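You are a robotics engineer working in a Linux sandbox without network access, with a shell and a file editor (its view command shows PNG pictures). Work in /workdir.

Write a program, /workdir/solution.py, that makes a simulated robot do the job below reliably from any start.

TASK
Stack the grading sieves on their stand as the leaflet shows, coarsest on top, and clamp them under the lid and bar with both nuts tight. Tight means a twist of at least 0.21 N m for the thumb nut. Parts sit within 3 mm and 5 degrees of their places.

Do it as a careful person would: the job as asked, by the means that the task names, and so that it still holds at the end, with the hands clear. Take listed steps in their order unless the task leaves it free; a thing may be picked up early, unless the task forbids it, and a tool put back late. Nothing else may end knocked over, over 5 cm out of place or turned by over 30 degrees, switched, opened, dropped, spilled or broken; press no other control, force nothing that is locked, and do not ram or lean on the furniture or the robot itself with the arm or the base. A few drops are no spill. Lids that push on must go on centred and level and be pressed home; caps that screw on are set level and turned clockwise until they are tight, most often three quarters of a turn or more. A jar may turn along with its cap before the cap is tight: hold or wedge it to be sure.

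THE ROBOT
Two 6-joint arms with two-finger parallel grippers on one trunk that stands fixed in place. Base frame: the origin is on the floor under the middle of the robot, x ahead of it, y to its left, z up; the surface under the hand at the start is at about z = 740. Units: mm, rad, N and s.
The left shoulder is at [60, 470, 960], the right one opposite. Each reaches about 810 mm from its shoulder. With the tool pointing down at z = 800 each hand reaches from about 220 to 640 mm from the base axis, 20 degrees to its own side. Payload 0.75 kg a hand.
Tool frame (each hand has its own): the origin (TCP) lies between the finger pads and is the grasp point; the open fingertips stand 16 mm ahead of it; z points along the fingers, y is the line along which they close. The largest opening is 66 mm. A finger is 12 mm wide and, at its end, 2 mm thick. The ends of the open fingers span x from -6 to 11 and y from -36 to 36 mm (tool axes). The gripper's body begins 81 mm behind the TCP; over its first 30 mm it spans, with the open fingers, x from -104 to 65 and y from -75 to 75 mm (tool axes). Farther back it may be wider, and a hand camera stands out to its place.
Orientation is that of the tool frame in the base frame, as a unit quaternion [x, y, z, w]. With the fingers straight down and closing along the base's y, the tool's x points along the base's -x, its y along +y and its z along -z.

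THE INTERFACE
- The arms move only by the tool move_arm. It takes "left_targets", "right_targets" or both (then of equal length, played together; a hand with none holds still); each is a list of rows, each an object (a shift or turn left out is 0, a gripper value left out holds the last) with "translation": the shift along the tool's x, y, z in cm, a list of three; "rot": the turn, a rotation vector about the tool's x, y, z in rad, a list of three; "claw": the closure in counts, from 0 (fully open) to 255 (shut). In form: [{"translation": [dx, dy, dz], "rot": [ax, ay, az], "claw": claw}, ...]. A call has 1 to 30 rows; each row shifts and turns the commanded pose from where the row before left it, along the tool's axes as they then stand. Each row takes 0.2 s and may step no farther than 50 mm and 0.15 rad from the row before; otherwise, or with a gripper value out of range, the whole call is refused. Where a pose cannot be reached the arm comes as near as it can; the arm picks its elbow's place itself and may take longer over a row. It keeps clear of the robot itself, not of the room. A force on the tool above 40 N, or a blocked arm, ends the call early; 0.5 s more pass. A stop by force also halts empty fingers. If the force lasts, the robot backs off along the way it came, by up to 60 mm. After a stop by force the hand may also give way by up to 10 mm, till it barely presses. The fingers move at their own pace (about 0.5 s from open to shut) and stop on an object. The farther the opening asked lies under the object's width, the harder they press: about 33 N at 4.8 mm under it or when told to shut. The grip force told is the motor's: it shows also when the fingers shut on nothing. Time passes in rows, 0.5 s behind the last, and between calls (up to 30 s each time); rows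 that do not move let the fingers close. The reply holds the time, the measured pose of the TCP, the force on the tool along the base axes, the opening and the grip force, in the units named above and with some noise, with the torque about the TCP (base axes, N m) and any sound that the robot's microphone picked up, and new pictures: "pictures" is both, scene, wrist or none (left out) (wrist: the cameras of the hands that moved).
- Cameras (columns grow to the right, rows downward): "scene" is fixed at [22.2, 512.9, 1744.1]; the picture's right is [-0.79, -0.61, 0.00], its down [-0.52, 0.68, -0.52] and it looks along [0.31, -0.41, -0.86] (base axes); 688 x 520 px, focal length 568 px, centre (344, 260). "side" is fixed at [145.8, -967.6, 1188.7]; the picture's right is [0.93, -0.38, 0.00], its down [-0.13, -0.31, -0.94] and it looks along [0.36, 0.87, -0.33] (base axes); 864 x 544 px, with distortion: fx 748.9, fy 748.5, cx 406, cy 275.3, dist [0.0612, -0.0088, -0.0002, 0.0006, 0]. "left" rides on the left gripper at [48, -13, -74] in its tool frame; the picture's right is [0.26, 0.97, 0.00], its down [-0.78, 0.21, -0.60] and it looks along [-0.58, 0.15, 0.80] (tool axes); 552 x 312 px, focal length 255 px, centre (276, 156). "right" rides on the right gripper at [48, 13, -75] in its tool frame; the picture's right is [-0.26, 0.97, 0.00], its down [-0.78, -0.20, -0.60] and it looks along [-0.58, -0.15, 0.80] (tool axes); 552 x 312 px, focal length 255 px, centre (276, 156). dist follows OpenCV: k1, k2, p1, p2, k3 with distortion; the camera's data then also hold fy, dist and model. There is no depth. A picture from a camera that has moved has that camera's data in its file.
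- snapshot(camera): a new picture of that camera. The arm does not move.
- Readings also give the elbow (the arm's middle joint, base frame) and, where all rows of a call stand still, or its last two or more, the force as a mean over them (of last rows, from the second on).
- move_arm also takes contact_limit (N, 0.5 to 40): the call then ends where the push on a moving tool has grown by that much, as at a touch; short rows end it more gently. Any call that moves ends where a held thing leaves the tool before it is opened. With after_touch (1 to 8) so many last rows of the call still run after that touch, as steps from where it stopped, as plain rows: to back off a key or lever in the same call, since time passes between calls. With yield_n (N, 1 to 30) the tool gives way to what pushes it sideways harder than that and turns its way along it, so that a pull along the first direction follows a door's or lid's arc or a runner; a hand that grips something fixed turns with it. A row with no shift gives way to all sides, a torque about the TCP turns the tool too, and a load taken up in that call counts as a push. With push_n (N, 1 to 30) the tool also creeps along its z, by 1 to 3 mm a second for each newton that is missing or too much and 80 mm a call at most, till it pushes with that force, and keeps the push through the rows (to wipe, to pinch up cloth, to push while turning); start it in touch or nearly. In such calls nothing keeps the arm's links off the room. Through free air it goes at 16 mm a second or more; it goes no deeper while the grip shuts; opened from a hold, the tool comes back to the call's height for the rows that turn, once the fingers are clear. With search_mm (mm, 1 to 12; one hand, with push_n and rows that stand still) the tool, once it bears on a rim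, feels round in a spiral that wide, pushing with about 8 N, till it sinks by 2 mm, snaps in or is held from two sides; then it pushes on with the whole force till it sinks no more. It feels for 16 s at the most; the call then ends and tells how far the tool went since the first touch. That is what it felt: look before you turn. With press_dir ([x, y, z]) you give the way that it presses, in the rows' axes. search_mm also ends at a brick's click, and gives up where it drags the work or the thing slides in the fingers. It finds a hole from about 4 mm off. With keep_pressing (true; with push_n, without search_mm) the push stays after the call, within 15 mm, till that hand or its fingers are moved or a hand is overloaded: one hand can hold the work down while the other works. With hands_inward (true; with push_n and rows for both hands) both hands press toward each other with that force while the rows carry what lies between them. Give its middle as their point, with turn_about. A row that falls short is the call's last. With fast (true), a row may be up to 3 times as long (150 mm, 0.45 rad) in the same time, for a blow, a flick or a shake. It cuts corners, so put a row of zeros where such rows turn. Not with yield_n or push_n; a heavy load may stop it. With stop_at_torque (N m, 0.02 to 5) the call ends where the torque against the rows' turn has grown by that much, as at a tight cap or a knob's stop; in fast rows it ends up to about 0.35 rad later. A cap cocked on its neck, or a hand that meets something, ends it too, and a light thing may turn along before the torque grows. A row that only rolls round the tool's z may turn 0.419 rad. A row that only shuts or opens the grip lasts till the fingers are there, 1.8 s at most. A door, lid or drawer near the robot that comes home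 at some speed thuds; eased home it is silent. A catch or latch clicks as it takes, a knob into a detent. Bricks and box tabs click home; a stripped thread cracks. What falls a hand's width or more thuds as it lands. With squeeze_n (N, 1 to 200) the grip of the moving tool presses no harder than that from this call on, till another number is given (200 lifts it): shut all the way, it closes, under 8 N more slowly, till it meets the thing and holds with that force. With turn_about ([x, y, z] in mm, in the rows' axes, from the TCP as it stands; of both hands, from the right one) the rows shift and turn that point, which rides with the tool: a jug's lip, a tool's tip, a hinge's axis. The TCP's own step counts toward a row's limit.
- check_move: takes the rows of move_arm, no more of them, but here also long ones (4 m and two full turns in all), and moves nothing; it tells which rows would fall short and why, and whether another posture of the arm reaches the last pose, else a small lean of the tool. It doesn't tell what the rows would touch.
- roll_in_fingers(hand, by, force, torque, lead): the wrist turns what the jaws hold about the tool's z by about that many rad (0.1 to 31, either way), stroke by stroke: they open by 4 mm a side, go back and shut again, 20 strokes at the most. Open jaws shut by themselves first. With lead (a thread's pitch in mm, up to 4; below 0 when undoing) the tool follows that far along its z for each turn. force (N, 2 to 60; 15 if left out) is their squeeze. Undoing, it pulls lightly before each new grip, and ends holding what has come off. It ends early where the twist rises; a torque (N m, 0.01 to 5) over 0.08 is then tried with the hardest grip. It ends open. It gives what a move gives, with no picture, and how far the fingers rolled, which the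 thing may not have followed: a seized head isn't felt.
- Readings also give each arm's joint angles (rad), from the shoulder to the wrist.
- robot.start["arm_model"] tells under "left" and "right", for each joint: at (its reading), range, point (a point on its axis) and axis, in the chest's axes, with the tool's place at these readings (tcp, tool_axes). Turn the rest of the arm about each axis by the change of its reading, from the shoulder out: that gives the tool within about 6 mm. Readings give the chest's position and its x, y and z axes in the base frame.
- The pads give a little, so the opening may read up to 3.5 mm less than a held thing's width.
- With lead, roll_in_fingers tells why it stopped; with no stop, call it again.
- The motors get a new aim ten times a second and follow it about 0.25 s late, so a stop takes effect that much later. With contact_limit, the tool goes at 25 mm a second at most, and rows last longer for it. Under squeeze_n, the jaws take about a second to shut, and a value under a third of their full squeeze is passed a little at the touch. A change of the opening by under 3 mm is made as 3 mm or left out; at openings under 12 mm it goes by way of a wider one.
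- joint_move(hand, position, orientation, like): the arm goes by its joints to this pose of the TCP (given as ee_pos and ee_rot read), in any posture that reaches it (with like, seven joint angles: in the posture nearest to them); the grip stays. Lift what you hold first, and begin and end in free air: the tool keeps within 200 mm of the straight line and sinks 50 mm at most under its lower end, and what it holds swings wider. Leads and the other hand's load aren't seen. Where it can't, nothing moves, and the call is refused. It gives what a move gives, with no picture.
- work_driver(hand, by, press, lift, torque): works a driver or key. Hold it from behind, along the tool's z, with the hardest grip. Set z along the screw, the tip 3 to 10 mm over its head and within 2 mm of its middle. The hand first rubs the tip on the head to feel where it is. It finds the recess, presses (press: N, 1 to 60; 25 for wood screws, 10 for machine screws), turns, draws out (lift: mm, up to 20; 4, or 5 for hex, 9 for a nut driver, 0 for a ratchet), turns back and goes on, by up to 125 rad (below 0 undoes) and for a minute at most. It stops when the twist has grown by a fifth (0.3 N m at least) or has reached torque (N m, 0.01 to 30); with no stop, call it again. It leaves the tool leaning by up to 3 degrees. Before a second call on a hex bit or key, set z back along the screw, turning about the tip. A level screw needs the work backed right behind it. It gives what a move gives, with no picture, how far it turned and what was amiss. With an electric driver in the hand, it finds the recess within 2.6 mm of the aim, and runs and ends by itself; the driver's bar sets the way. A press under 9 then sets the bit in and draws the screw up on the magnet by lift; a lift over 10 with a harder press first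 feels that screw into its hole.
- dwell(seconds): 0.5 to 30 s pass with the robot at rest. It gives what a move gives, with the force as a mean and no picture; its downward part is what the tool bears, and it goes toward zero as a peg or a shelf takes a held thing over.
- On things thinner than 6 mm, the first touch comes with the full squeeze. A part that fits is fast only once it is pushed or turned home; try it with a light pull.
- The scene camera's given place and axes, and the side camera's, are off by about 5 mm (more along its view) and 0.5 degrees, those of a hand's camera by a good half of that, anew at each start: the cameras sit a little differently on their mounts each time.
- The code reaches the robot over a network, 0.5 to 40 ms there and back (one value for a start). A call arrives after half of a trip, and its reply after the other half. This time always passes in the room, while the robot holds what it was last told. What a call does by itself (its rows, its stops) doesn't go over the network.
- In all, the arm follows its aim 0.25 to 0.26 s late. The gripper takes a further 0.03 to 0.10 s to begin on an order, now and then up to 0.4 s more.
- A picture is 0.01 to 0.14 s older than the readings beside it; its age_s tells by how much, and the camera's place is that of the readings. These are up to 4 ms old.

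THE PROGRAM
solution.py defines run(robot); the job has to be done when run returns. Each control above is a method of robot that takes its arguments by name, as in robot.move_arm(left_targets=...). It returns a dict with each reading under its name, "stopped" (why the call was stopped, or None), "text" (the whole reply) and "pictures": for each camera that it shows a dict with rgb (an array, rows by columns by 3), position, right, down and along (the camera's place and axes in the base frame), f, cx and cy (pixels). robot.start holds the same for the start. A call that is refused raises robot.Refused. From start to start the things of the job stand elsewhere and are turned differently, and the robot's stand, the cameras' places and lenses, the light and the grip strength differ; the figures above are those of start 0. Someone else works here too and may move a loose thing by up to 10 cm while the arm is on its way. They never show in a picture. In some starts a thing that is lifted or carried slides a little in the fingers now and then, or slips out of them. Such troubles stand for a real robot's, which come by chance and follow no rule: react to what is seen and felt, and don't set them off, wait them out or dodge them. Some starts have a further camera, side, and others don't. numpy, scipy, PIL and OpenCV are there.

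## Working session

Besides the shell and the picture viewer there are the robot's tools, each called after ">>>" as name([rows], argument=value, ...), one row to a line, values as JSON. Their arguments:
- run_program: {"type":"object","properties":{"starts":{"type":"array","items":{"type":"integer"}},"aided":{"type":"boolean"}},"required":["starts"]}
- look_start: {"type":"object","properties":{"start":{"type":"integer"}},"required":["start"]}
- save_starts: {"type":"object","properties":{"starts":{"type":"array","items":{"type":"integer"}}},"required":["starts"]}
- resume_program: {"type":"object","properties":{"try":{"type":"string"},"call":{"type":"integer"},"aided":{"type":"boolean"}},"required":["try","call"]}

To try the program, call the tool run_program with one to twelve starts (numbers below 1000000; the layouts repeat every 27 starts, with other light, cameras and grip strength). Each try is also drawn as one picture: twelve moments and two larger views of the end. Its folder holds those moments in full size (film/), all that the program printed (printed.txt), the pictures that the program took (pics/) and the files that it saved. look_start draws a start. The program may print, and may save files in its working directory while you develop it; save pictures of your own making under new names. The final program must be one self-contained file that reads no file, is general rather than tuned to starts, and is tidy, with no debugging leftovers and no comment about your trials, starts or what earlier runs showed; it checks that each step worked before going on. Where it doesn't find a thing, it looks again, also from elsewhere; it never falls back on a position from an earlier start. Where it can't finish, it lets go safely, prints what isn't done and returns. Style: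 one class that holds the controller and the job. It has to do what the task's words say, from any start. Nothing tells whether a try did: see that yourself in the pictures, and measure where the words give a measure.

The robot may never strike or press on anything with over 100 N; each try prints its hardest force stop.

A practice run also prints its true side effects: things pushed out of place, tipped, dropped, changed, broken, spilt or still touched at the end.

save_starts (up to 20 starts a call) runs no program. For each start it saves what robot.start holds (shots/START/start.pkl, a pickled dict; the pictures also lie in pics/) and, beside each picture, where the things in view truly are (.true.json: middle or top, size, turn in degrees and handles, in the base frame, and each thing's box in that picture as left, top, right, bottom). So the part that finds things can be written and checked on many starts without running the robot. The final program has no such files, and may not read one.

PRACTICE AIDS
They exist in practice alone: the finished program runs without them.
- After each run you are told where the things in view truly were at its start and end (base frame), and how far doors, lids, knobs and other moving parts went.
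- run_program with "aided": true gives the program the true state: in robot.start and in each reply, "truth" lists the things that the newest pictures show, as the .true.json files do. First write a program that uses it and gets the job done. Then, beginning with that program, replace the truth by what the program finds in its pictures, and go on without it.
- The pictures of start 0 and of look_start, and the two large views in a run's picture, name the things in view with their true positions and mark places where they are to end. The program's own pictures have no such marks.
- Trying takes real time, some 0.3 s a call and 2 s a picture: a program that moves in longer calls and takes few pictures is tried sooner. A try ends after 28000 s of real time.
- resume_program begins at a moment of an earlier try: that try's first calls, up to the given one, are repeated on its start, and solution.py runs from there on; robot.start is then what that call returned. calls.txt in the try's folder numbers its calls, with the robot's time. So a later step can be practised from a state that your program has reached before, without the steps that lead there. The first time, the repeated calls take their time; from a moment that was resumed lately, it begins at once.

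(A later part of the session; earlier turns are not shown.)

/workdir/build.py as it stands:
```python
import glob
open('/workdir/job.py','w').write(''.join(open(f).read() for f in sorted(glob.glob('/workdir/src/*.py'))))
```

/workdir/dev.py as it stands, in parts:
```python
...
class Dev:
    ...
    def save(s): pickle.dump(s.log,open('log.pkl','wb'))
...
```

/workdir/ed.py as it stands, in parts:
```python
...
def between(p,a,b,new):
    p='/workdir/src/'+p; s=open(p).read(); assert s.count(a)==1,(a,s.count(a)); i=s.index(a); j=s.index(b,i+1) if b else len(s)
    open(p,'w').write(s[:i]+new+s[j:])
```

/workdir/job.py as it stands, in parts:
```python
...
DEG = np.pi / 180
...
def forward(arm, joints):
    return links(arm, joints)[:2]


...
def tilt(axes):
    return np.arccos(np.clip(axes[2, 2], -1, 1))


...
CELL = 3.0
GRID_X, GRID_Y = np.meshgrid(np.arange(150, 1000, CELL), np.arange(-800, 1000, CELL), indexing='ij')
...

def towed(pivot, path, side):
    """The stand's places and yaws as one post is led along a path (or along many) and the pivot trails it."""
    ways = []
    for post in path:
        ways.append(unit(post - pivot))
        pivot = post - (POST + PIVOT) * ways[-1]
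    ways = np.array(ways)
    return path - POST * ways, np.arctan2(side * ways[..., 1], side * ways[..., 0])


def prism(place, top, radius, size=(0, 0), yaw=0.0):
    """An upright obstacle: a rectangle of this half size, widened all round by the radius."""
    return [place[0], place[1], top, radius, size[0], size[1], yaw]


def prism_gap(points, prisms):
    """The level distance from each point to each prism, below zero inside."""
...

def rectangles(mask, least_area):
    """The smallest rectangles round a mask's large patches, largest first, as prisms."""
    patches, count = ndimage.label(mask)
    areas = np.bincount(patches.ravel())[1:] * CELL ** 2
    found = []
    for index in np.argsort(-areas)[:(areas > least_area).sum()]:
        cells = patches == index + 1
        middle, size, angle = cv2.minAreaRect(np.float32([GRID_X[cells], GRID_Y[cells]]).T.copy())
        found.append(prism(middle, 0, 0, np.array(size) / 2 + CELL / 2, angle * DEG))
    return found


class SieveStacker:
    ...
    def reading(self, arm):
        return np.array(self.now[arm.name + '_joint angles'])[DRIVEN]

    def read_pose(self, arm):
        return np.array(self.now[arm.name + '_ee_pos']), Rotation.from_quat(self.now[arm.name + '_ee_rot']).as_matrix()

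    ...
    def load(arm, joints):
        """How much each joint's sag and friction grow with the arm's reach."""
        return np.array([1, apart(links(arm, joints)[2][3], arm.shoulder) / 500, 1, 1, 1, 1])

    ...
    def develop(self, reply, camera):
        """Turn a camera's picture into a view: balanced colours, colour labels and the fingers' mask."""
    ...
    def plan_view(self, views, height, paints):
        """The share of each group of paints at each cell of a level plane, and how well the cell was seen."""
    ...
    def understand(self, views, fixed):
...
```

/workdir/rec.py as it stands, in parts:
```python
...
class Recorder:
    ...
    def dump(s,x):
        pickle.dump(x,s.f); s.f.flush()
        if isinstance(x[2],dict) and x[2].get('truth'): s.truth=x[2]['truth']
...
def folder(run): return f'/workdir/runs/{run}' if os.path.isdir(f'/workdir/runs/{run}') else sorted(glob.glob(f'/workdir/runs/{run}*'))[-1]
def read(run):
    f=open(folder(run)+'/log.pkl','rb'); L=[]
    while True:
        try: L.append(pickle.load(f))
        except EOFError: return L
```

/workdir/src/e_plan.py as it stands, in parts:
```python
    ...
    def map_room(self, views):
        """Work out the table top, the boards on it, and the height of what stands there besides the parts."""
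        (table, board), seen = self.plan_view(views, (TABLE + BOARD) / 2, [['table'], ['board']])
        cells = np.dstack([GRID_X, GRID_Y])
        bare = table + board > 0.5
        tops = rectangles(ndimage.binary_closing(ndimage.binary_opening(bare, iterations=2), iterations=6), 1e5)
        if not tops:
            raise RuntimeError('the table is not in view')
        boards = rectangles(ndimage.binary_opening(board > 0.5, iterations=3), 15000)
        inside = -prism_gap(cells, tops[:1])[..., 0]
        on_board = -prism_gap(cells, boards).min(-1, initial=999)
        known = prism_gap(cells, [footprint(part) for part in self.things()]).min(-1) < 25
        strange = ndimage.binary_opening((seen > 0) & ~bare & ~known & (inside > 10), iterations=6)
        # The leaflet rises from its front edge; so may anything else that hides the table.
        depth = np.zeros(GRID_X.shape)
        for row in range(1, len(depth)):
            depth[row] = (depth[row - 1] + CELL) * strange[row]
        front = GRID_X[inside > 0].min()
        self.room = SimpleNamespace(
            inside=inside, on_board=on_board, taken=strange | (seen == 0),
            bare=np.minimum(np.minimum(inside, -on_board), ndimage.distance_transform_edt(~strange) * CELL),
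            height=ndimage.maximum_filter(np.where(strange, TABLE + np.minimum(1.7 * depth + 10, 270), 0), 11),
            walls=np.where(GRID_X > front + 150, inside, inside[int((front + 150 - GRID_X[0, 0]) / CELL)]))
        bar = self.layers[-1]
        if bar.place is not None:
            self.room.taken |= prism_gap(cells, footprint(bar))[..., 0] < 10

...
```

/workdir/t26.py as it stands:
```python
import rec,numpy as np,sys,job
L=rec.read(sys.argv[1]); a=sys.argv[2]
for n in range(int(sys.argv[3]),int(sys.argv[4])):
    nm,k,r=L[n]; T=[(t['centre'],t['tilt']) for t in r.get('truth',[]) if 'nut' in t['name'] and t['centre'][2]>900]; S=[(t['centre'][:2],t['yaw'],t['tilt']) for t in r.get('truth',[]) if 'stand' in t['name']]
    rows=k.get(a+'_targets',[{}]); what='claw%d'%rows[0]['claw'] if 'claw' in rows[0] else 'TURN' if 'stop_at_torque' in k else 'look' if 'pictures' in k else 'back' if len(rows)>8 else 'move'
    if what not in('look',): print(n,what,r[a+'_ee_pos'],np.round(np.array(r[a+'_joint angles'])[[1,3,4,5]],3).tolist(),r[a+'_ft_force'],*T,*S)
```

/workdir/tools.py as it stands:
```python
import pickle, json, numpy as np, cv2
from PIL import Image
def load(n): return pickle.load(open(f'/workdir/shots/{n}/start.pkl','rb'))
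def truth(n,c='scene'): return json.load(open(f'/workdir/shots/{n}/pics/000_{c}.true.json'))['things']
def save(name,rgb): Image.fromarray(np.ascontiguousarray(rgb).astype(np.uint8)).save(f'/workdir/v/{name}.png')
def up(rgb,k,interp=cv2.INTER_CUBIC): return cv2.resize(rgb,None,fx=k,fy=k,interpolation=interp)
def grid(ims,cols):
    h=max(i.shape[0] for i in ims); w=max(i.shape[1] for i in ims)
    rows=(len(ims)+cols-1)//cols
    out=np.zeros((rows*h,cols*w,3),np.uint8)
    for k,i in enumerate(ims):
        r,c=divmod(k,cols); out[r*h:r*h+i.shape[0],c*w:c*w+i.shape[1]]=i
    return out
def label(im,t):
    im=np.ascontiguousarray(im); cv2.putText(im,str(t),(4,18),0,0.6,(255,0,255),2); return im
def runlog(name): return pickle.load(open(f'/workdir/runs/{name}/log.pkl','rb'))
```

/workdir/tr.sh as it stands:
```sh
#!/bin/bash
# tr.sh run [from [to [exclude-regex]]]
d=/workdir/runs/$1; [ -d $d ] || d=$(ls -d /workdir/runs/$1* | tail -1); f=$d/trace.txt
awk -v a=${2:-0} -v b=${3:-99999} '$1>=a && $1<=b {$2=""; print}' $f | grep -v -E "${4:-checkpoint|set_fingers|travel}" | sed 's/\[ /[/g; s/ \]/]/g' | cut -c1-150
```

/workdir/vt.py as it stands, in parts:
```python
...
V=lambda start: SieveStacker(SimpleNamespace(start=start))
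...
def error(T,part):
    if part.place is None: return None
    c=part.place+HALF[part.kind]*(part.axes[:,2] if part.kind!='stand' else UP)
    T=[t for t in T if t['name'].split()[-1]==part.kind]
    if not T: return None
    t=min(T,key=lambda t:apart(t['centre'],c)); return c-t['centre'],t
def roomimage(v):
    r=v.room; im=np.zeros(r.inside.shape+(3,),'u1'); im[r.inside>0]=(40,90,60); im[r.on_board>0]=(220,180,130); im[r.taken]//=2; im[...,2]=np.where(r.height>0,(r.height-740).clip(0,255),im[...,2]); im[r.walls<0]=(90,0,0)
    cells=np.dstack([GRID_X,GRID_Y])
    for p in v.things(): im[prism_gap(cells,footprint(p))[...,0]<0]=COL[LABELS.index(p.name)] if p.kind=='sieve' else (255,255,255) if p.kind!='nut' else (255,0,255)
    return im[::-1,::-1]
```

View /workdir/v/a.png

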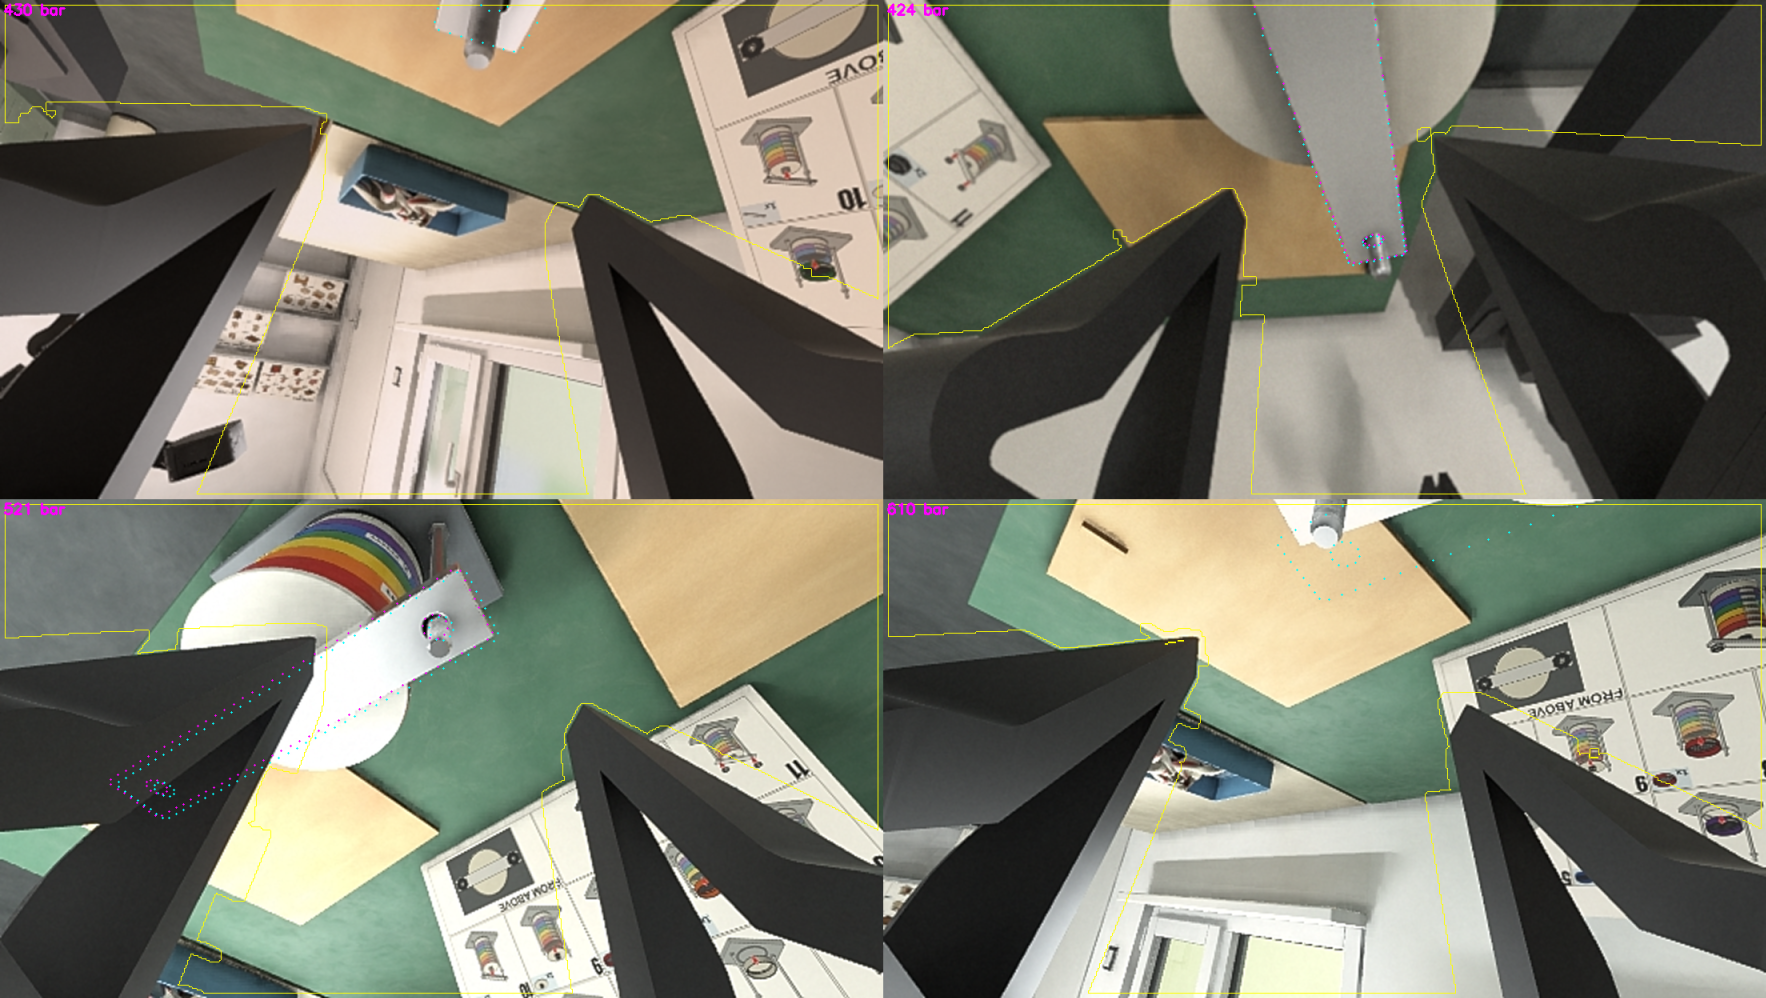

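```bash
cd /workdir && python rel.py 021 | awk '/start/{printf "\n%s:",$0;next}{printf " %s",$2; for(i=3;i<=NF;i++) if($i!="rel"&&$i!="tries"&&$i!="rounds"&&$i!="nut") printf " %s",$i; printf ";"}' | sed 's/\[ /[/g; s/  */ /g'; echo; grep -n '!!\|STOPPED\|SOUND' runs/021_start11/trace.txt | cut -c1-170 | head -20
```

```text
021_start1: pan r 10 [3.3 3. -4.6] 9 1; pan r 10 [2.2 4. -3.8] 9 1; pan r 10 [3.2 4.5 -2.6] 9 1; pan r 10 [1.5 3.7 -3.7] 8 1;
021_start10: pan r 10 [1.6 4.9 -3.2] 8 1; pan r 10 [1.9 0.1 -1.6] 2 1; purple l 0 [1. 0.2 2.1] 1 1; blue r 10 [0.6 -0.8 0.4] 1 1; green l 0 [0.8 -1.2 1.6] 1 1; yellow r 10 [1.1 -0.4 2.1] 2 1; orange l 0 [-0.1 -0.2 1.9] 1 1; red l 0 [0.6 0.8 0.8] 1 1; lid r 20 [-0.7 -0.9 0.9] 4 2; bar r 20 [-0.1 -1.2 1.4] 1 1; first l 20 [-0.3 1. 2.3] 4 1; first r 0 [-1.1 0.6 4.3] 1 1;
021_start11:
021_start2: pan r 0 [0.8 2.5 -3.1] 9 1;
021_start3:
021_start4:
021_start5: pan r 0 [0.8 0.7 0. ] 1 1; purple l 0 [0. 0.7 0.7] 1 1; blue r 0 [0.8 -0.3 1.4] 1 1; green l -30 [0.1 -0.7 0.9] 1 1; yellow r 0 [0.8 -0.1 0.4] 1 1; orange l 0 [-1.2 -0.8 0.9] 1 1; red l 0 [1.2 -3.9 -1.4] 5 1; lid r 20 [-0.3 0.2 1.8] 1 1; bar r 20 [0.1 -2.2 2.1] 1 1; first l 0 [-0.3 -0.4 0.4] 1 1;
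021_start6: pan l 0 [-1.1 -3. -3.9] 9 1; pan l 0 [-1.4 -3.4 -2.5] 9 1; pan l 0 [-0.9 -2.4 -2.6] 13 1; pan l 0 [-0.9 -4.3 -1.9] 9 1;
021_start7:
021_start8: pan r 0 [1.3 1.8 -0.2] 1 1; purple l 0 [0.7 -0.4 1. ] 1 1; blue r 0 [-1.2 -0.2 0.2] 1 1; green l 10 [-0.1 0.9 0.7] 1 1; yellow r 0 [-0.3 -0.5 0.1] 1 1; orange l 10 [-0.3 -0.5 0.3] 2 1; red l 0 [-0.1 -0.4 0.7] 1 1; lid r 20 [0.8 -1.3 1.1] 2 1; bar r 20 [0.3 0.4 2.5] 1 1;
95: 136  251.0     !! grasp RuntimeError('the fingers missed the pan')
114: 150  278.6     !! grasp RuntimeError('the left arm cannot reach that far')
133: 168  311.1     !! grasp RuntimeError('the left arm cannot reach that far')
141: 171  315.5      STOPPED stopped in row 8 (left hand): the force on the tool passed its limit at 40 N (the readings are from after the stop); the commanded pose is no
142: 171  317.4      !! travel RuntimeError('the left arm met something on its way')
159: 182  336.5     !! take RuntimeError('the pan was not at its place')
170: 190  352.1    !! see_support RuntimeError('the stand is not at its place')
180: 196  359.8    !! see_support RuntimeError('the stand is not at its place')
190: 202  367.4    !! see_support RuntimeError('the stand is not at its place')
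200: 208  375.1    !! see_support RuntimeError('the stand is not at its place')
```

```bash
cd /workdir && ./tr.sh 021_start11 112 182 'checkpoint|set_fingers' | cut -c1-135 | head -75
```

```text
115  see_stand left
117  travel left [368.6 223.4 928.6] miss [-0.7 -0.9 1.4]
118  sight stand [448.3 159.6 735.4] d[-5.4 6. -4.6] t0.2 y63.8 m0.78 s0.70 err[-2.7 8.1 -4.1] T0/-117.0
118  mount pan
118  see_support pan plan(left lean 55 strain 7.3)
120  travel left [341.5 169.4 818.4] miss [0.8 0.3 -2.5]
123  sight stand [447.5 163.7 735.2] d[-0.8 4. -0.2] t0.6 y64.4 m0.64 s0.28 err[-2.8 12.7 -4.3] T0/-117.0
123  take pan plan(left lean 55 strain 7.3)
125  travel left [381. -104.1 820.3] miss [-0.8 -0.6 0.7]
126  sight pan [460.1 -123.3 743.3] d[-4.4 -1. -4.7] t0.5 y-45.0 m0.73 s0.73 err[-3.8 7.8 -4.2] T0/-86.0
126  sight pan [459.4 -123.5 743.6] d[-5. -1.2 -4.5] t1.0 y-45.0 m0.71 s0.71 err[-4.5 7.7 -3.9] T0/-86.0
128  sight pan [461.3 -121.4 744.3] d[1.2 1.9 -3.7] t0.3 y-45.0 m0.59 s0.37 err[-2.7 9.7 -3.2] T0/-86.0
128  sight pan [461.5 -121.5 744.4] d[1.5 1.8 1.1] t0.5 y-45.0 m0.61 s0.38 err[-2.5 9.6 -3.1] T0/-86.0
128  grasp pan plan(left lean 55 strain 7.3) 45
131  settle True 3 miss [-0.5 1.3 -0.4] [-0.1 0.1 0.9] F [-1.9 1.8 1.4]
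135  settle True 3 miss [-1. 0.6 1.1] [-0.1 0.8 -0.8] F [-2. 5.7 3.8]
136  !! grasp RuntimeError('the fingers missed the pan')
136  recover
138  draw_stand
138  mount pan
138  see_support pan plan(left lean 55 strain 8.2)
141  travel left [340.9 174.8 815.4] miss [0.5 -2.5 0.4]
144  sight stand [451. 154.8 731.5] d[3.5 -8.9 -3.7] t0.2 y64.2 m0.64 s0.31 err[0.3 2.4 -8.] T0/-117.0
144  take pan plan(left lean 55 strain 8.2)
146  travel left [379.5 -104.2 814.3] miss [-2.8 0.5 2.5]
147  sight pan [488.8 -117.8 742.6] d[27.5 3.6 -5.4] t0.5 y-45.0 m0.57 s0.50 err[-5.1 8.2 -4.9] T0/-83.0
147  sight pan [466.4 -117. 750.] d[5.1 4.4 5.7] t4.1 y-45.1 m0.41 s0.36 err[-26.6 9.4 2.5] T0/-83.0
149  sight pan [493.9 -115.5 744.9] d[5.1 2.3 -3.1] t0.3 y-45.0 m0.59 s0.37 err[-2.1 10.6 -2.6] T0/-83.0
149  sight pan [494. -115.7 745.1] d[5.2 2.2 2.5] t0.7 y-45.0 m0.59 s0.37 err[-2.1 10.5 -2.4] T0/-83.0
149  grasp pan plan(left lean 55 strain 8.2) 45
150  settle True 1 miss [0.7 -0.2 0.8] [0. -0.1 0.1] F [-3.1 7.3 6.5]
150  !! grasp RuntimeError('the left arm cannot reach that far')
150  recover
152  draw_stand
152  mount pan
152  see_support pan plan(left lean 55 strain 8.4)
154  travel left [345. 163.6 809.7] miss [-0. 0.3 2.4]
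157  sight stand [452.4 154.4 731.5] d[1.4 -0.4 0.] t0.2 y64.0 m0.62 s0.28 err[1.9 2.3 -8.] T0/-117.0
157  take pan plan(left lean 55 strain 8.4)
159  travel left [413.8 -75.8 811.6] miss [2.9 -0.7 5.6]
160  sight pan [511.5 -110.6 741.] d[17.6 4.9 -7.] t0.3 y-60.0 m0.58 s0.49 err[-5.4 10.4 -6.5] T0/-87.0
160  sight pan [510.5 -109.9 740.9] d[16.6 5.6 -3.9] t1.0 y-60.0 m0.66 s0.56 err[-6.2 11.1 -6.6] T0/-87.0
162  sight pan [516.6 -115.9 742.1] d[6.1 -6. -5.9] t0.3 y-60.0 m0.72 s0.32 err[-5.4 13.1 -5.4] T0/-82.0
162  sight pan [516.6 -118. 741.1] d[6. -8.1 0.2] t1.2 y-60.0 m0.81 s0.32 err[-5.1 11. -6.4] T0/-82.0
162  grasp pan plan(left lean 55 strain 8.4) 45
168  settle False 6 miss [-14.1 8.3 -32.8] [8.7 8. -2.1] F [-5.2 8.3 5.2]
168  !! grasp RuntimeError('the left arm cannot reach that far')
168  recover
169  draw_stand
169  mount pan
169  shift pan left
169  take pan plan(right lean 0 strain 0.0)
171  STOPPED stopped in row 8 (left hand): the force on the tool passed its limit at 40 N (the readings are from after the stop); the c
171  !! travel RuntimeError('the left arm met something on its way')
171  recover
173  draw_stand
173  mount pan
173  shift pan left
173  take pan plan(right lean 0 strain 0.0)
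175  travel left [300.9 407.2 1039.4] miss [0.6 -1.9 0.6]
178  travel right [474.4 -90.9 850.8] miss [1.1 -1.6 1.5]
179  sight pan NONE
179  sight pan NONE
179  find pan
181  travel right [430.9 -186.3 929.5] miss [-1.9 2.6 0.5]
182  locate pan [516.6 -115.9 742.1] -> True
182  !! take RuntimeError('the pan was not at its place')
182  recover
```

```bash
cd /workdir && python t26.py 021_start5 left 545 575 | sed 's/, / /g; s/\.0\b//g' | cut -c1-170; ./tr.sh 021_start5 543 575 | cut -c1-130 | head -20
```

```text
545 back [408.4 97.7 998.2] [0.581 0.923 0.058 1.656] [-7.1 7.9 -2.1] ([409 89 966] 0) ([397 18] 81 0)
547 move [408.8 91.6 975.1] [0.592 0.984 0.056 1.576] [11.5 -12.1 2.6] ([409 89 966] 0) ([397 18] 81 0)
548 claw255 [409.2 91.8 974.6] [0.59 0.988 0.056 1.573] [12.1 -12 0.5] ([409 89 966] 0) ([397 18] 81 0)
549 TURN [409.3 92.8 973.9] [0.586 0.997 0.054 1.566] [-0.8 0.7 -2.9] ([409 90 965] 0) ([397 19] 81 0)
550 claw42 [409.3 92.7 974.1] [0.586 0.997 0.054 1.566] [3.7 -4.8 -2.1] ([409 90 965] 0) ([397 19] 81 0)
551 back [408.8 92.8 976] [0.585 0.993 0.054 1.571] [-1.1 2 -3.1] ([409 90 965] 0) ([397 19] 81 0)
553 move [408 90.9 976.3] [0.585 0.991 0.063 1.569] [7.4 -7 1.2] ([409 90 965] 0) ([397 19] 81 0)
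554 move [409.4 91.8 976.4] [0.585 0.991 0.054 1.567] [-0.8 0.8 -2.7] ([409 90 965] 0) ([397 19] 81 0)
555 claw255 [408.9 91.6 976.4] [0.583 0.993 0.052 1.566] [6 -6.1 -1.2] ([409 90 965] 0) ([397 19] 81 0)
556 TURN [411.6 92.9 975.9] [0.581 0.997 0.052 1.557] [-3.4 3.1 -4.3] ([411 90 964] 0) ([398 19] 80 0)
557 claw42 [409.4 92 975.9] [0.581 0.997 0.052 1.562] [-0.3 0.9 -2.9] ([411 90 964] 0) ([399 19] 80 0)
558 back [408.9 92.5 977.3] [0.581 0.995 0.052 1.567] [-1.8 2 -2.7] ([411 90 964] 0) ([399 19] 80 0)
560 move [410.5 92.1 973.6] [0.588 0.993 0.047 1.562] [-5.5 5.5 1.1] ([411 90 964] 0) ([399 19] 80 0)
561 claw255 [411.4 92.4 973.2] [0.59 0.993 0.047 1.562] [-2.3 3.2 3.2] ([411 90 964] 0) ([399 19] 80 0)
562 TURN [414.5 93.3 972] [0.593 0.991 0.047 1.557] [2.6 0.9 2.7] ([414 90 963] 0) ([400 20] 79 0)
563 claw42 [412.4 91.6 970.4] [0.593 0.995 0.047 1.553] [4.6 -4.5 3.8] ([414 90 963] 0) ([400 20] 79 0)
564 back [411.3 91.7 970.9] [0.593 0.993 0.049 1.56] [-7.6 7.4 -2.1] ([414 90 963] 0) ([400 20] 79 0)
566 move [413 90.8 975.1] [0.595 0.977 0.045 1.567] [-7 7.1 -4.2] ([414 90 963] 0) ([400 20] 79 0)
567 move [413.8 91.8 976.9] [0.595 0.972 0.037 1.573] [-6.5 7.2 -3.9] ([414 90 963] 0) ([400 20] 79 0)
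568 claw255 [413.7 91.9 977.6] [0.599 0.963 0.037 1.581] [-9.2 10.3 -0.2] ([414 90 963] 0) ([400 20] 79 0)
569 TURN [418.5 93.4 976.9] [0.597 0.967 0.035 1.569] [-4.2 4.9 -0.6] ([417 91 962] 0) ([402 20] 77 0)
570 claw42 [415 91 976.8] [0.597 0.967 0.035 1.571] [4.2 -3.7 2.5] ([418 91 962] 0) ([402 20] 77 0)
571 back [413.6 91.7 976.6] [0.597 0.967 0.037 1.578] [-5.4 6.4 -2.9] ([418 91 962] 0) ([402 20] 77 0)
573 move [416.5 93 973.1] [0.599 0.981 0.059 1.56] [4.8 -3.3 2] ([418 91 962] 0) ([402 20] 77 0)
574 move [417.4 91.3 975.5] [0.599 0.972 0.063 1.56] [-6.2 5.9 -5] ([418 91 962] 0) ([402 20] 77 0)
546  sight first nut [414. 90.4 958.9] d[0.8 -3.9 0.2] t0.2 y-55.6 m0.62 s0.62 err[5. 1.4 0.9] T0/-175.0
547  settle True 0 miss [0.5 0.1 0.7] [-0.2 0.1 -0.1] F [11.5 -12.1 2.6]
549  roll True q-2.81 M [-0.1, 0.24, 0.06] w 30.4
552  sight first nut [413.7 90.2 957.7] d[-0.3 -0.2 -1.2] t0.2 y-55.6 m0.69 s0.69 err[4.7 0.2 0.7] T0/-139.0
552  stroke left first nut 5.60 0.20 -> False
554  settle True 2 miss [-0.2 -0.2 -0.9] [0.1 0.5 0.1] F [-0.8 0.8 -2.7]
556  roll True q-2.81 M [-0.42, -0.11, 0.08] w 30.4
559  sight first nut [415.9 90.3 956.7] d[2.1 0.1 -1.] t0.1 y-55.6 m0.65 s0.65 err[4.9 0.3 0.7] T0/-96.0
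559  stroke left first nut 5.60 0.20 -> False
560  settle True 1 miss [0.5 -0.6 1.3] [-0.2 0.8 -0.6] F [-5.5 5.5 1.1]
562  roll True q-2.79 M [-0.04, 0.29, 0.05] w 29.9
565  sight first nut [417.5 90.5 954.7] d[1.6 0.2 -2.] t0.2 y-55.6 m0.64 s0.64 err[3.5 0.5 -0.3] T0/-56.0
565  stroke left first nut 5.60 0.20 -> False
567  settle True 2 miss [-0.8 -0.2 -1.4] [-0.4 1.4 -0.1] F [-6.5 7.2 -3.9]
569  roll True q-2.81 M [-0.28, -0.11, 0.03] w 30.2
572  sight first nut [421.9 91.1 954.7] d[4.5 0.6 0.] t0.1 y-55.6 m0.73 s0.73 err[3.9 0.1 0.7] T0/-19.0
572  stroke left first nut 5.60 0.20 -> False
574  settle True 2 miss [0.3 0.9 0.7] [1. 0.7 -0.1] F [-6.2 5.9 -5.]
```

```bash
cd /workdir && cat > t29.py <<'E'
from vt import *
import sys
ims=[]
for s in sys.argv[1:]:
    L=rec.read(s)[:46]; v=V(L[0][2]); W=[]
    import pickle,glob
    k=min(int(f.split('_')[-1][:-4]) for f in glob.glob(rec.folder(s)+'/state_*.pkl')); st=pickle.load(open(rec.folder(s)+'/state_%d.pkl'%k,'rb'))
    for a,b in zip(v.arms,st['arms']): a.error=b.error
    for n,kw,r in rec.read(s)[1:k+1]:
        if 'left_width' in r: v.now=r
        for c in r['pictures']: W.append(v.develop(r,c))
    (table,board),seen=v.plan_view(W,744,[['table'],['board']])
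    im=np.dstack([board,table,seen>0]).clip(0,1)*[255,255,60]; ims.append(label(up(im.astype('u1')[::-1,::-1].copy(),1),s))
save('a',grid(ims,2))
E
python t29.py 021_start2 021_start4 021_start7 021_start11
```

```text
(no output)
```

View /workdir/v/a.png

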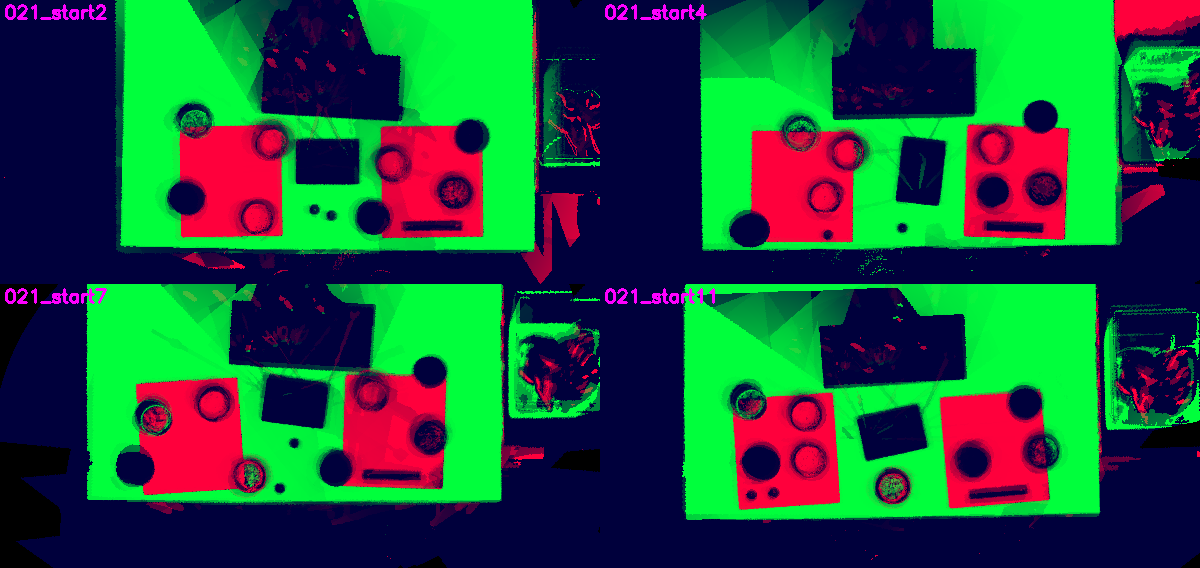

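```bash
cd /workdir && cat ed.py && cat > p1.py <<'E'
from ed import *
B,C,D,E,F,G,H=['src/%s.py'%n for n in 'b_shapes c_motion d_vision e_plan f_handle g_stand h_job'.split()]
between(B,'def rectangles(mask, least_area):','def towed(' if 0 else None,'') if 0 else None
s=open(B).read(); s=s[:s.index('def rectangles(mask')]+'''def patches(mask, least_area):
    """A mask's large patches, each as a mask of its own."""
    labels = ndimage.label(ndimage.binary_opening(mask, iterations=4))[0]
    return [labels == index + 1 for index in np.flatnonzero(np.bincount(labels.ravel())[1:] * CELL ** 2 > least_area)]


def bounds(mask):
    """The smallest rectangle round a mask, as a prism."""
    middle, size, angle = cv2.minAreaRect(np.float32([GRID_X[mask], GRID_Y[mask]]).T.copy())
    return prism(middle, 0, 0, np.array(size) / 2 + CELL / 2, angle * DEG)
'''; open(B,'w').write(s)
between(E,"        tops = rectangles(","        on_board = ",'''        tops = patches(table > 0.6, 60000)
        if not tops:
            raise RuntimeError('the table is not in view')
        inside = -prism_gap(cells, bounds(np.any(tops, 0)))[..., 0]
        boards = [bounds(patch) for patch in patches((board > 0.5) & (inside > 0), 15000)]
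''')
E
python p1.py; sed -n 1,22p src/e_plan.py; cat > t30.py <<'E'
"room maps from the first calls of runs; saves post-survey states to v/room_<layout>.pkl"
from vt import *
import pickle,glob
ims=[]
for s in sys.argv[1:]:
    L=rec.read(s); v=V(L[0][2]); W=[]
    for n,kw,r in L[1:]:
        if not isinstance(r,dict): continue
        if 'left_width' in r: v.now=r
        for c in r['pictures']:
            if c!='side': W.append(v.develop(r,c))
        if n=='snapshot' and W[-1].arm is None and len(W)>19: break
    T=list({(t['name'],tuple(t['centre'])):t for n,k,r in L[:45] if isinstance(r,dict) for t in r.get('truth',[])}.values())
    v.understand([w for w in W if w.arm],[w for w in W if not w.arm][-1:]); lay=int(s.split('start')[1])%27
    print(lay,'front %d'%GRID_X[:,300][v.room.inside[:,300]>0].min(),*[p.name[:3]+('' if error(T,p) and abs(error(T,p)[0]).max()<9 else str(np.round(error(T,p)[0]).astype(int)) if error(T,p) else ' NONE') for p in [v.stand]+v.parts if not(error(T,p) and abs(error(T,p)[0]).max()<9)])
    pickle.dump({k:x for k,x in vars(v).items() if k not in('robot','now','sightings')},open('v/room_%d.pkl'%lay,'wb'))
    ims.append(label(roomimage(v)[::2,::2].copy(),str(lay)))
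save('a',grid(ims,5))
E
python t30.py 014_start27 014_start30 014_start36 014_start39 021_start{1,2,4,5,6,7,8,10,11}
```

```text
def sub(p,*pairs):
    p='/workdir/src/'+p; s=open(p).read()
    for a,b in zip(pairs[::2],pairs[1::2]):
        assert s.count(a)==1,(a,s.count(a)); s=s.replace(a,b)
    open(p,'w').write(s)
def between(p,a,b,new):
    p='/workdir/src/'+p; s=open(p).read(); assert s.count(a)==1,(a,s.count(a)); i=s.index(a); j=s.index(b,i+1) if b else len(s)
    open(p,'w').write(s[:i]+new+s[j:])

    # ----- the room -----

    def map_room(self, views):
        """Work out the table top, the boards on it, and the height of what stands there besides the parts."""
        (table, board), seen = self.plan_view(views, (TABLE + BOARD) / 2, [['table'], ['board']])
        cells = np.dstack([GRID_X, GRID_Y])
        bare = table + board > 0.5
        tops = rectangles(ndimage.binary_closing(ndimage.binary_opening(bare, iterations=2), iterations=6), 1e5)
        if not tops:
            raise RuntimeError('the table is not in view')
        boards = rectangles(ndimage.binary_opening(board > 0.5, iterations=3), 15000)
        inside = -prism_gap(cells, tops[:1])[..., 0]
        on_board = -prism_gap(cells, boards).min(-1, initial=999)
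        known = prism_gap(cells, [footprint(part) for part in self.things()]).min(-1) < 25
        strange = ndimage.binary_opening((seen > 0) & ~bare & ~known & (inside > 10), iterations=6)
        # The leaflet rises from its front edge; so may anything else that hides the table.
        depth = np.zeros(GRID_X.shape)
        for row in range(1, len(depth)):
            depth[row] = (depth[row - 1] + CELL) * strange[row]
        front = GRID_X[inside > 0].min()
        self.room = SimpleNamespace(Traceback (most recent call last):
  File "/workdir/p1.py", line 15, in <module>
    between(E,"        tops = rectangles(","        on_board = ",'''        tops = patches(table > 0.6, 60000)
    ~~~~~~~^^^^^^^^^^^^^^^^^^^^^^^^^^^^^^^^^^^^^^^^^^^^^^^^^^^^^^^^^^^^^^^^^^^^^^^^^^^^^^^^^^^^^^^^^^^^^^^^^^^
            if not tops:
            ^^^^^^^^^^^^
    ...<2 lines>...
            boards = [bounds(patch) for patch in patches((board > 0.5) & (inside > 0), 15000)]
            ^^^^^^^^^^^^^^^^^^^^^^^^^^^^^^^^^^^^^^^^^^^^^^^^^^^^^^^^^^^^^^^^^^^^^^^^^^^^^^^^^^
    ''')
    ^^^^
  File "/workdir/ed.py", line 7, in between
    p='/workdir/src/'+p; s=open(p).read(); assert s.count(a)==1,(a,s.count(a)); i=s.index(a); j=s.index(b,i+1) if b else len(s)
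                           ~~~~^^^
FileNotFoundError: [Errno 2] No such file or directory: '/workdir/src/src/e_plan.py'
Traceback (most recent call last):
  File "/workdir/t30.py", line 14, in <module>
    v.understand([w for w in W if w.arm],[w for w in W if not w.arm][-1:]); lay=int(s.split('start')[1])%27
    ~~~~~~~~~~~~^^^^^^^^^^^^^^^^^^^^^^^^^^^^^^^^^^^^^^^^^^^^^^^^^^^^^^^^^^
  File "/workdir/job.py", line 898, in understand
    self.map_room(views + fixed)
    ~~~~~~~~~~~~~^^^^^^^^^^^^^^^
  File "/workdir/job.py", line 910, in map_room
    tops = rectangles(ndimage.binary_closing(ndimage.binary_opening(bare, iterations=2), iterations=6), 1e5)
           ^^^^^^^^^^
NameError: name 'rectangles' is not defined. Did you mean: 'rectangle'?
```

View /workdir/v/a.png

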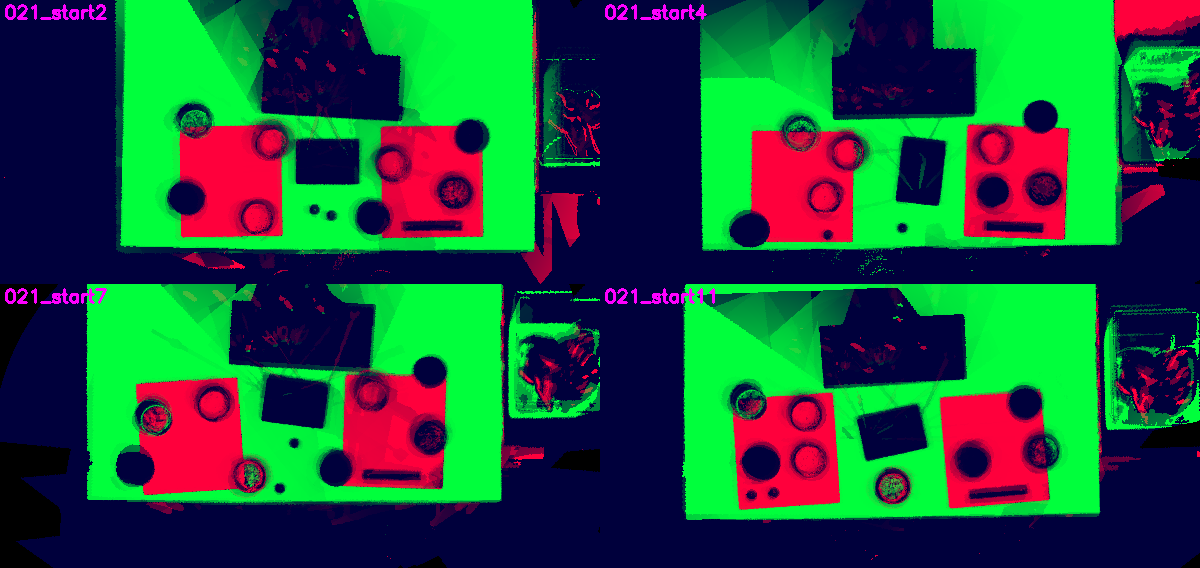

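```bash
cd /workdir && cat > p1.py <<'E'
from ed import *
between('e_plan.py',"        tops = rectangles(","        on_board = ",'''        tops = patches(table > 0.6, 60000)
        if not tops:
            raise RuntimeError('the table is not in view')
        inside = -prism_gap(cells, bounds(np.any(tops, 0)))[..., 0]
        boards = [bounds(patch) for patch in patches((board > 0.5) & (inside > 0), 15000)]
''')
E
python p1.py; python t30.py 014_start27 014_start30 014_start36 014_start39 021_start{1,2,4,5,6,7,8,10,11}
```

```text
0 front 303
3 front 198
9 front 249
12 front 252
1 front 255
2 front 246
4 front 252 yel[5 9 0] lid[ 8 12  0]
5 front 306
6 front 252
7 front 345
8 front 258 pur[17 -8  0] gre[ 14 -14   0] ora[12 -9  1] red[ 11 -11   1] sec[16 -7  0]
10 front 255
11 front 294 sta[-6 11  0] pan[0 9 1] pur[-13   7   0] blu[ 5 10  2] gre[-15   9   1] ora[-10   8   1] red[-12  10   0] lid[ 4 14  1] fir[-12   5   0] sec[-11   6   0]
```

View /workdir/v/a.png

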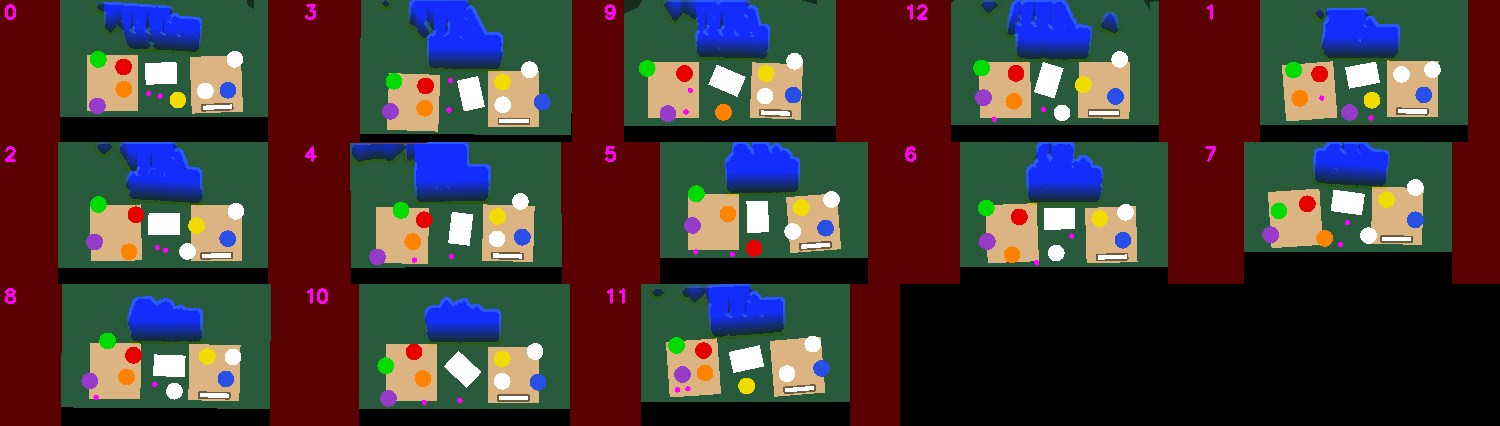

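```bash
cd /workdir && cat > t31.py <<'E'
from vt import *
np.set_printoptions(precision=4)
for n in (0,3,4,8,11,20,35):
    s=tools.load(n); v=V(s)
    print(n,s['chest position'],s['chest axes'][0],s['chest axes'][2],*[np.round(forward(a,v.reading(a))[0]-v.read_pose(a)[0],1) for a in v.arms],*[np.round(v.read_pose(a)[1][:,2],2) for a in v.arms],*[np.int32(v.read_pose(a)[0]) for a in v.arms])
import itertools
P=np.array([[np.r_[V(tools.load(n)).read_pose(a)[0],np.degrees(tilt(-V(tools.load(n)).read_pose(a)[1]))] for a in v.arms] for n in range(40)])
print(P.min(0).round(),P.max(0).round())
E
python t31.py
```

```text
0 [0.0, -0.2, 960.0] [1.0, 0.0004, 0.0] [0.0, 0.0, 1.0] [ 0.2 -0.3  0.1] [ 0.3  0.  -0.2] [-0.01  0.01 -1.  ] [-0.01 -0.01 -1.  ] [343  76 962] [ 363 -205 1046]
3 [0.2, -0.0, 960.0] [1.0, 0.0, 0.0] [0.0, 0.0, 1.0] [ 0.2 -0.3  0.2] [ 0.7 -0.2  0.8] [-0.01  0.02 -1.  ] [-0.01 -0.   -1.  ] [351  21 961] [ 433 -327 1023]
4 [-0.0, -0.1, 960.1] [1.0, 0.0004, 0.0] [0.0, 0.0, 1.0] [ 0.2 -0.4 -0.1] [0.4 0.4 0.1] [-0.01  0.01 -1.  ] [-0.01 -0.01 -1.  ] [ 272   96 1060] [ 349 -228 1078]
8 [-0.0, -0.1, 960.2] [1.0, 0.0, 0.0] [0.0, 0.0, 1.0] [ 0.1 -0.4 -0. ] [-0.1  0.4 -0.3] [-0.01  0.01 -1.  ] [-0.01 -0.01 -1.  ] [344  73 990] [ 361 -208 1007]
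11 [0.1, 0.1, 959.9] [1.0, 0.0, 0.0] [0.0, 0.0, 1.0] [ 0.3 -0.1 -0.1] [ 0.5  0.  -0.3] [-0.01  0.01 -1.  ] [-0.01 -0.01 -1.  ] [ 272   97 1078] [ 335 -109 1036]
20 [0.1, -0.0, 960.2] [1.0, 0.0, 0.0] [0.0, 0.0, 1.0] [-0.3 -0.3 -0. ] [ 0.8  0.2 -0.3] [-0.01  0.01 -1.  ] [-0.01 -0.01 -1.  ] [ 338  100 1043] [ 265 -112 1083]
35 [-0.0, 0.0, 959.9] [1.0, 0.0, 0.0] [0.0, 0.0, 1.0] [-0.1 -0.5  0.3] [ 0.2  0.3 -0.3] [-0.01  0.02 -1.  ] [-0.01 -0.01 -1.  ] [348  47 961] [ 422 -264 1022]
[[ 267.   21.  961.    1.]
 [ 262. -337.  962.    1.]] [[ 402.  277. 1085.    1.]
 [ 434.  -40. 1091.    1.]]
```

```bash
cd /workdir && for s in 5 8 10; do echo $s; awk '/mount lid/{p=1} /take bar/{p=0} p' runs/021_start$s/trace.txt | awk '{$2="";print}' | grep -E 'studs|sway|see_supp|sight red|let_go|misfit lid|sight lid' | awk '/sight lid/{last=$0;next} {if(last&&(/sway|see_supp|let_go/))print last; last=""; if(!/misfit/)print}' | sed 's/\[ /[/g; s/ \]/]/g' | cut -c1-120; done
```

```text
5
448  see_support lid plan(right lean 20 strain 1.4)
453  sight red [402.6 17.8 892.5] d[0.3 -0.3 3.6] t0.2 y-144.6 m0.69 s0.69 err[3.6 2.8 1.] T0/-33.0
453  sight studs [400. 21. 739.8] d[-2.6 2.8 -0.8] t0.0 y80.5 m0.77 s0.77 err[3. 3.1 0.3] T0/80.0
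457  sight red [402.9 18.7 892.9] d[0.3 0.9 0.4] t0.1 y-144.6 m0.89 s0.63 err[3.9 3.7 1.4] T0/-33.0
481  sway right [-4. 2.4 -0.]
482  let_go
486  see_support bar plan(right lean 20 strain 1.1)
489  sight studs [400.3 20.5 740.5] d[0.1 -1.3 -0.7] t0.1 y80.3 m0.74 s0.74 err[3.3 2.6 1.] T0/80.0
8
343  see_support lid plan(right lean 20 strain 1.2)
348  sight red [410.5 -10. 891.3] d[0.8 0.6 2.1] t0.2 y-120.9 m0.64 s0.64 err[7.6 -8.1 -0.2] T0/60.0
348  sight studs [409.1 -10.6 738.5] d[-1.3 -1. -0.8] t0.0 y103.7 m0.64 s0.64 err[8.1 -6.5 -1.] T0/-75.0
352  sight red [410.1 -9. 890.9] d[-0.4 1.1 -0.4] t0.1 y-120.9 m0.85 s0.62 err[7.1 -7. -0.6] T0/60.0
387  sway right [-0.9 -2.3 -0.]
388  let_go
392  see_support bar plan(right lean 20 strain 1.1)
395  sight studs [408.8 -10.3 738.9] d[0.3 -0.2 -0.] t0.0 y104.0 m0.58 s0.58 err[7.8 -6.3 -0.6] T0/-75.0
10
415  see_support lid plan(right lean 20 strain 1.0)
420  sight red [408.4 25.1 892.] d[1.7 -1.4 2.9] t0.1 y-162.8 m0.71 s0.71 err[5.4 -0.9 0.5] T0/53.0
420  sight studs [406. 27.3 738.9] d[-2.3 1.1 -1.1] t0.1 y62.2 m0.81 s0.81 err[5.1 0.4 -0.6] T0/-118.0
424  sight red [408.3 25.7 891.3] d[-0.1 0.6 -0.7] t0.0 y-162.8 m0.84 s0.63 err[5.3 -0.3 -0.2] T0/53.0
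436  sight lid [596.7 -411.4 789.1] d[2. 0. 0.9] t0.4 y-0.2 m0.81 s0.35 err[7.7 2.6 -2.4] T0/-149.0
443  see_support lid plan(right lean 20 strain 1.2)
446  sight red [408.6 24.8 891.7] d[0.3 -0.8 0.4] t0.1 y-162.8 m0.71 s0.71 err[5.6 -1.2 0.2] T0/53.0
446  sight studs [406.6 27.4 738.4] d[0.4 0.4 -1.3] t0.1 y62.0 m0.84 s0.84 err[5.6 0.6 -1.1] T0/-118.0
450  sight red [408. 25.8 890.2] d[-0.6 1. -1.5] t0.0 y-162.8 m0.85 s0.62 err[5. -0.2 -1.3] T0/53.0
468  sway right [-2.2 1.5 -0.]
469  let_go
483  sway right [-0.3 1.3 -0.]
484  let_go
488  see_support bar plan(right lean 20 strain 1.1)
491  sight studs [405.8 28. 739.1] d[-0.4 -0.7 -0.8] t0.1 y62.0 m0.82 s0.82 err[4.8 1.1 -0.4] T0/-118.0
```

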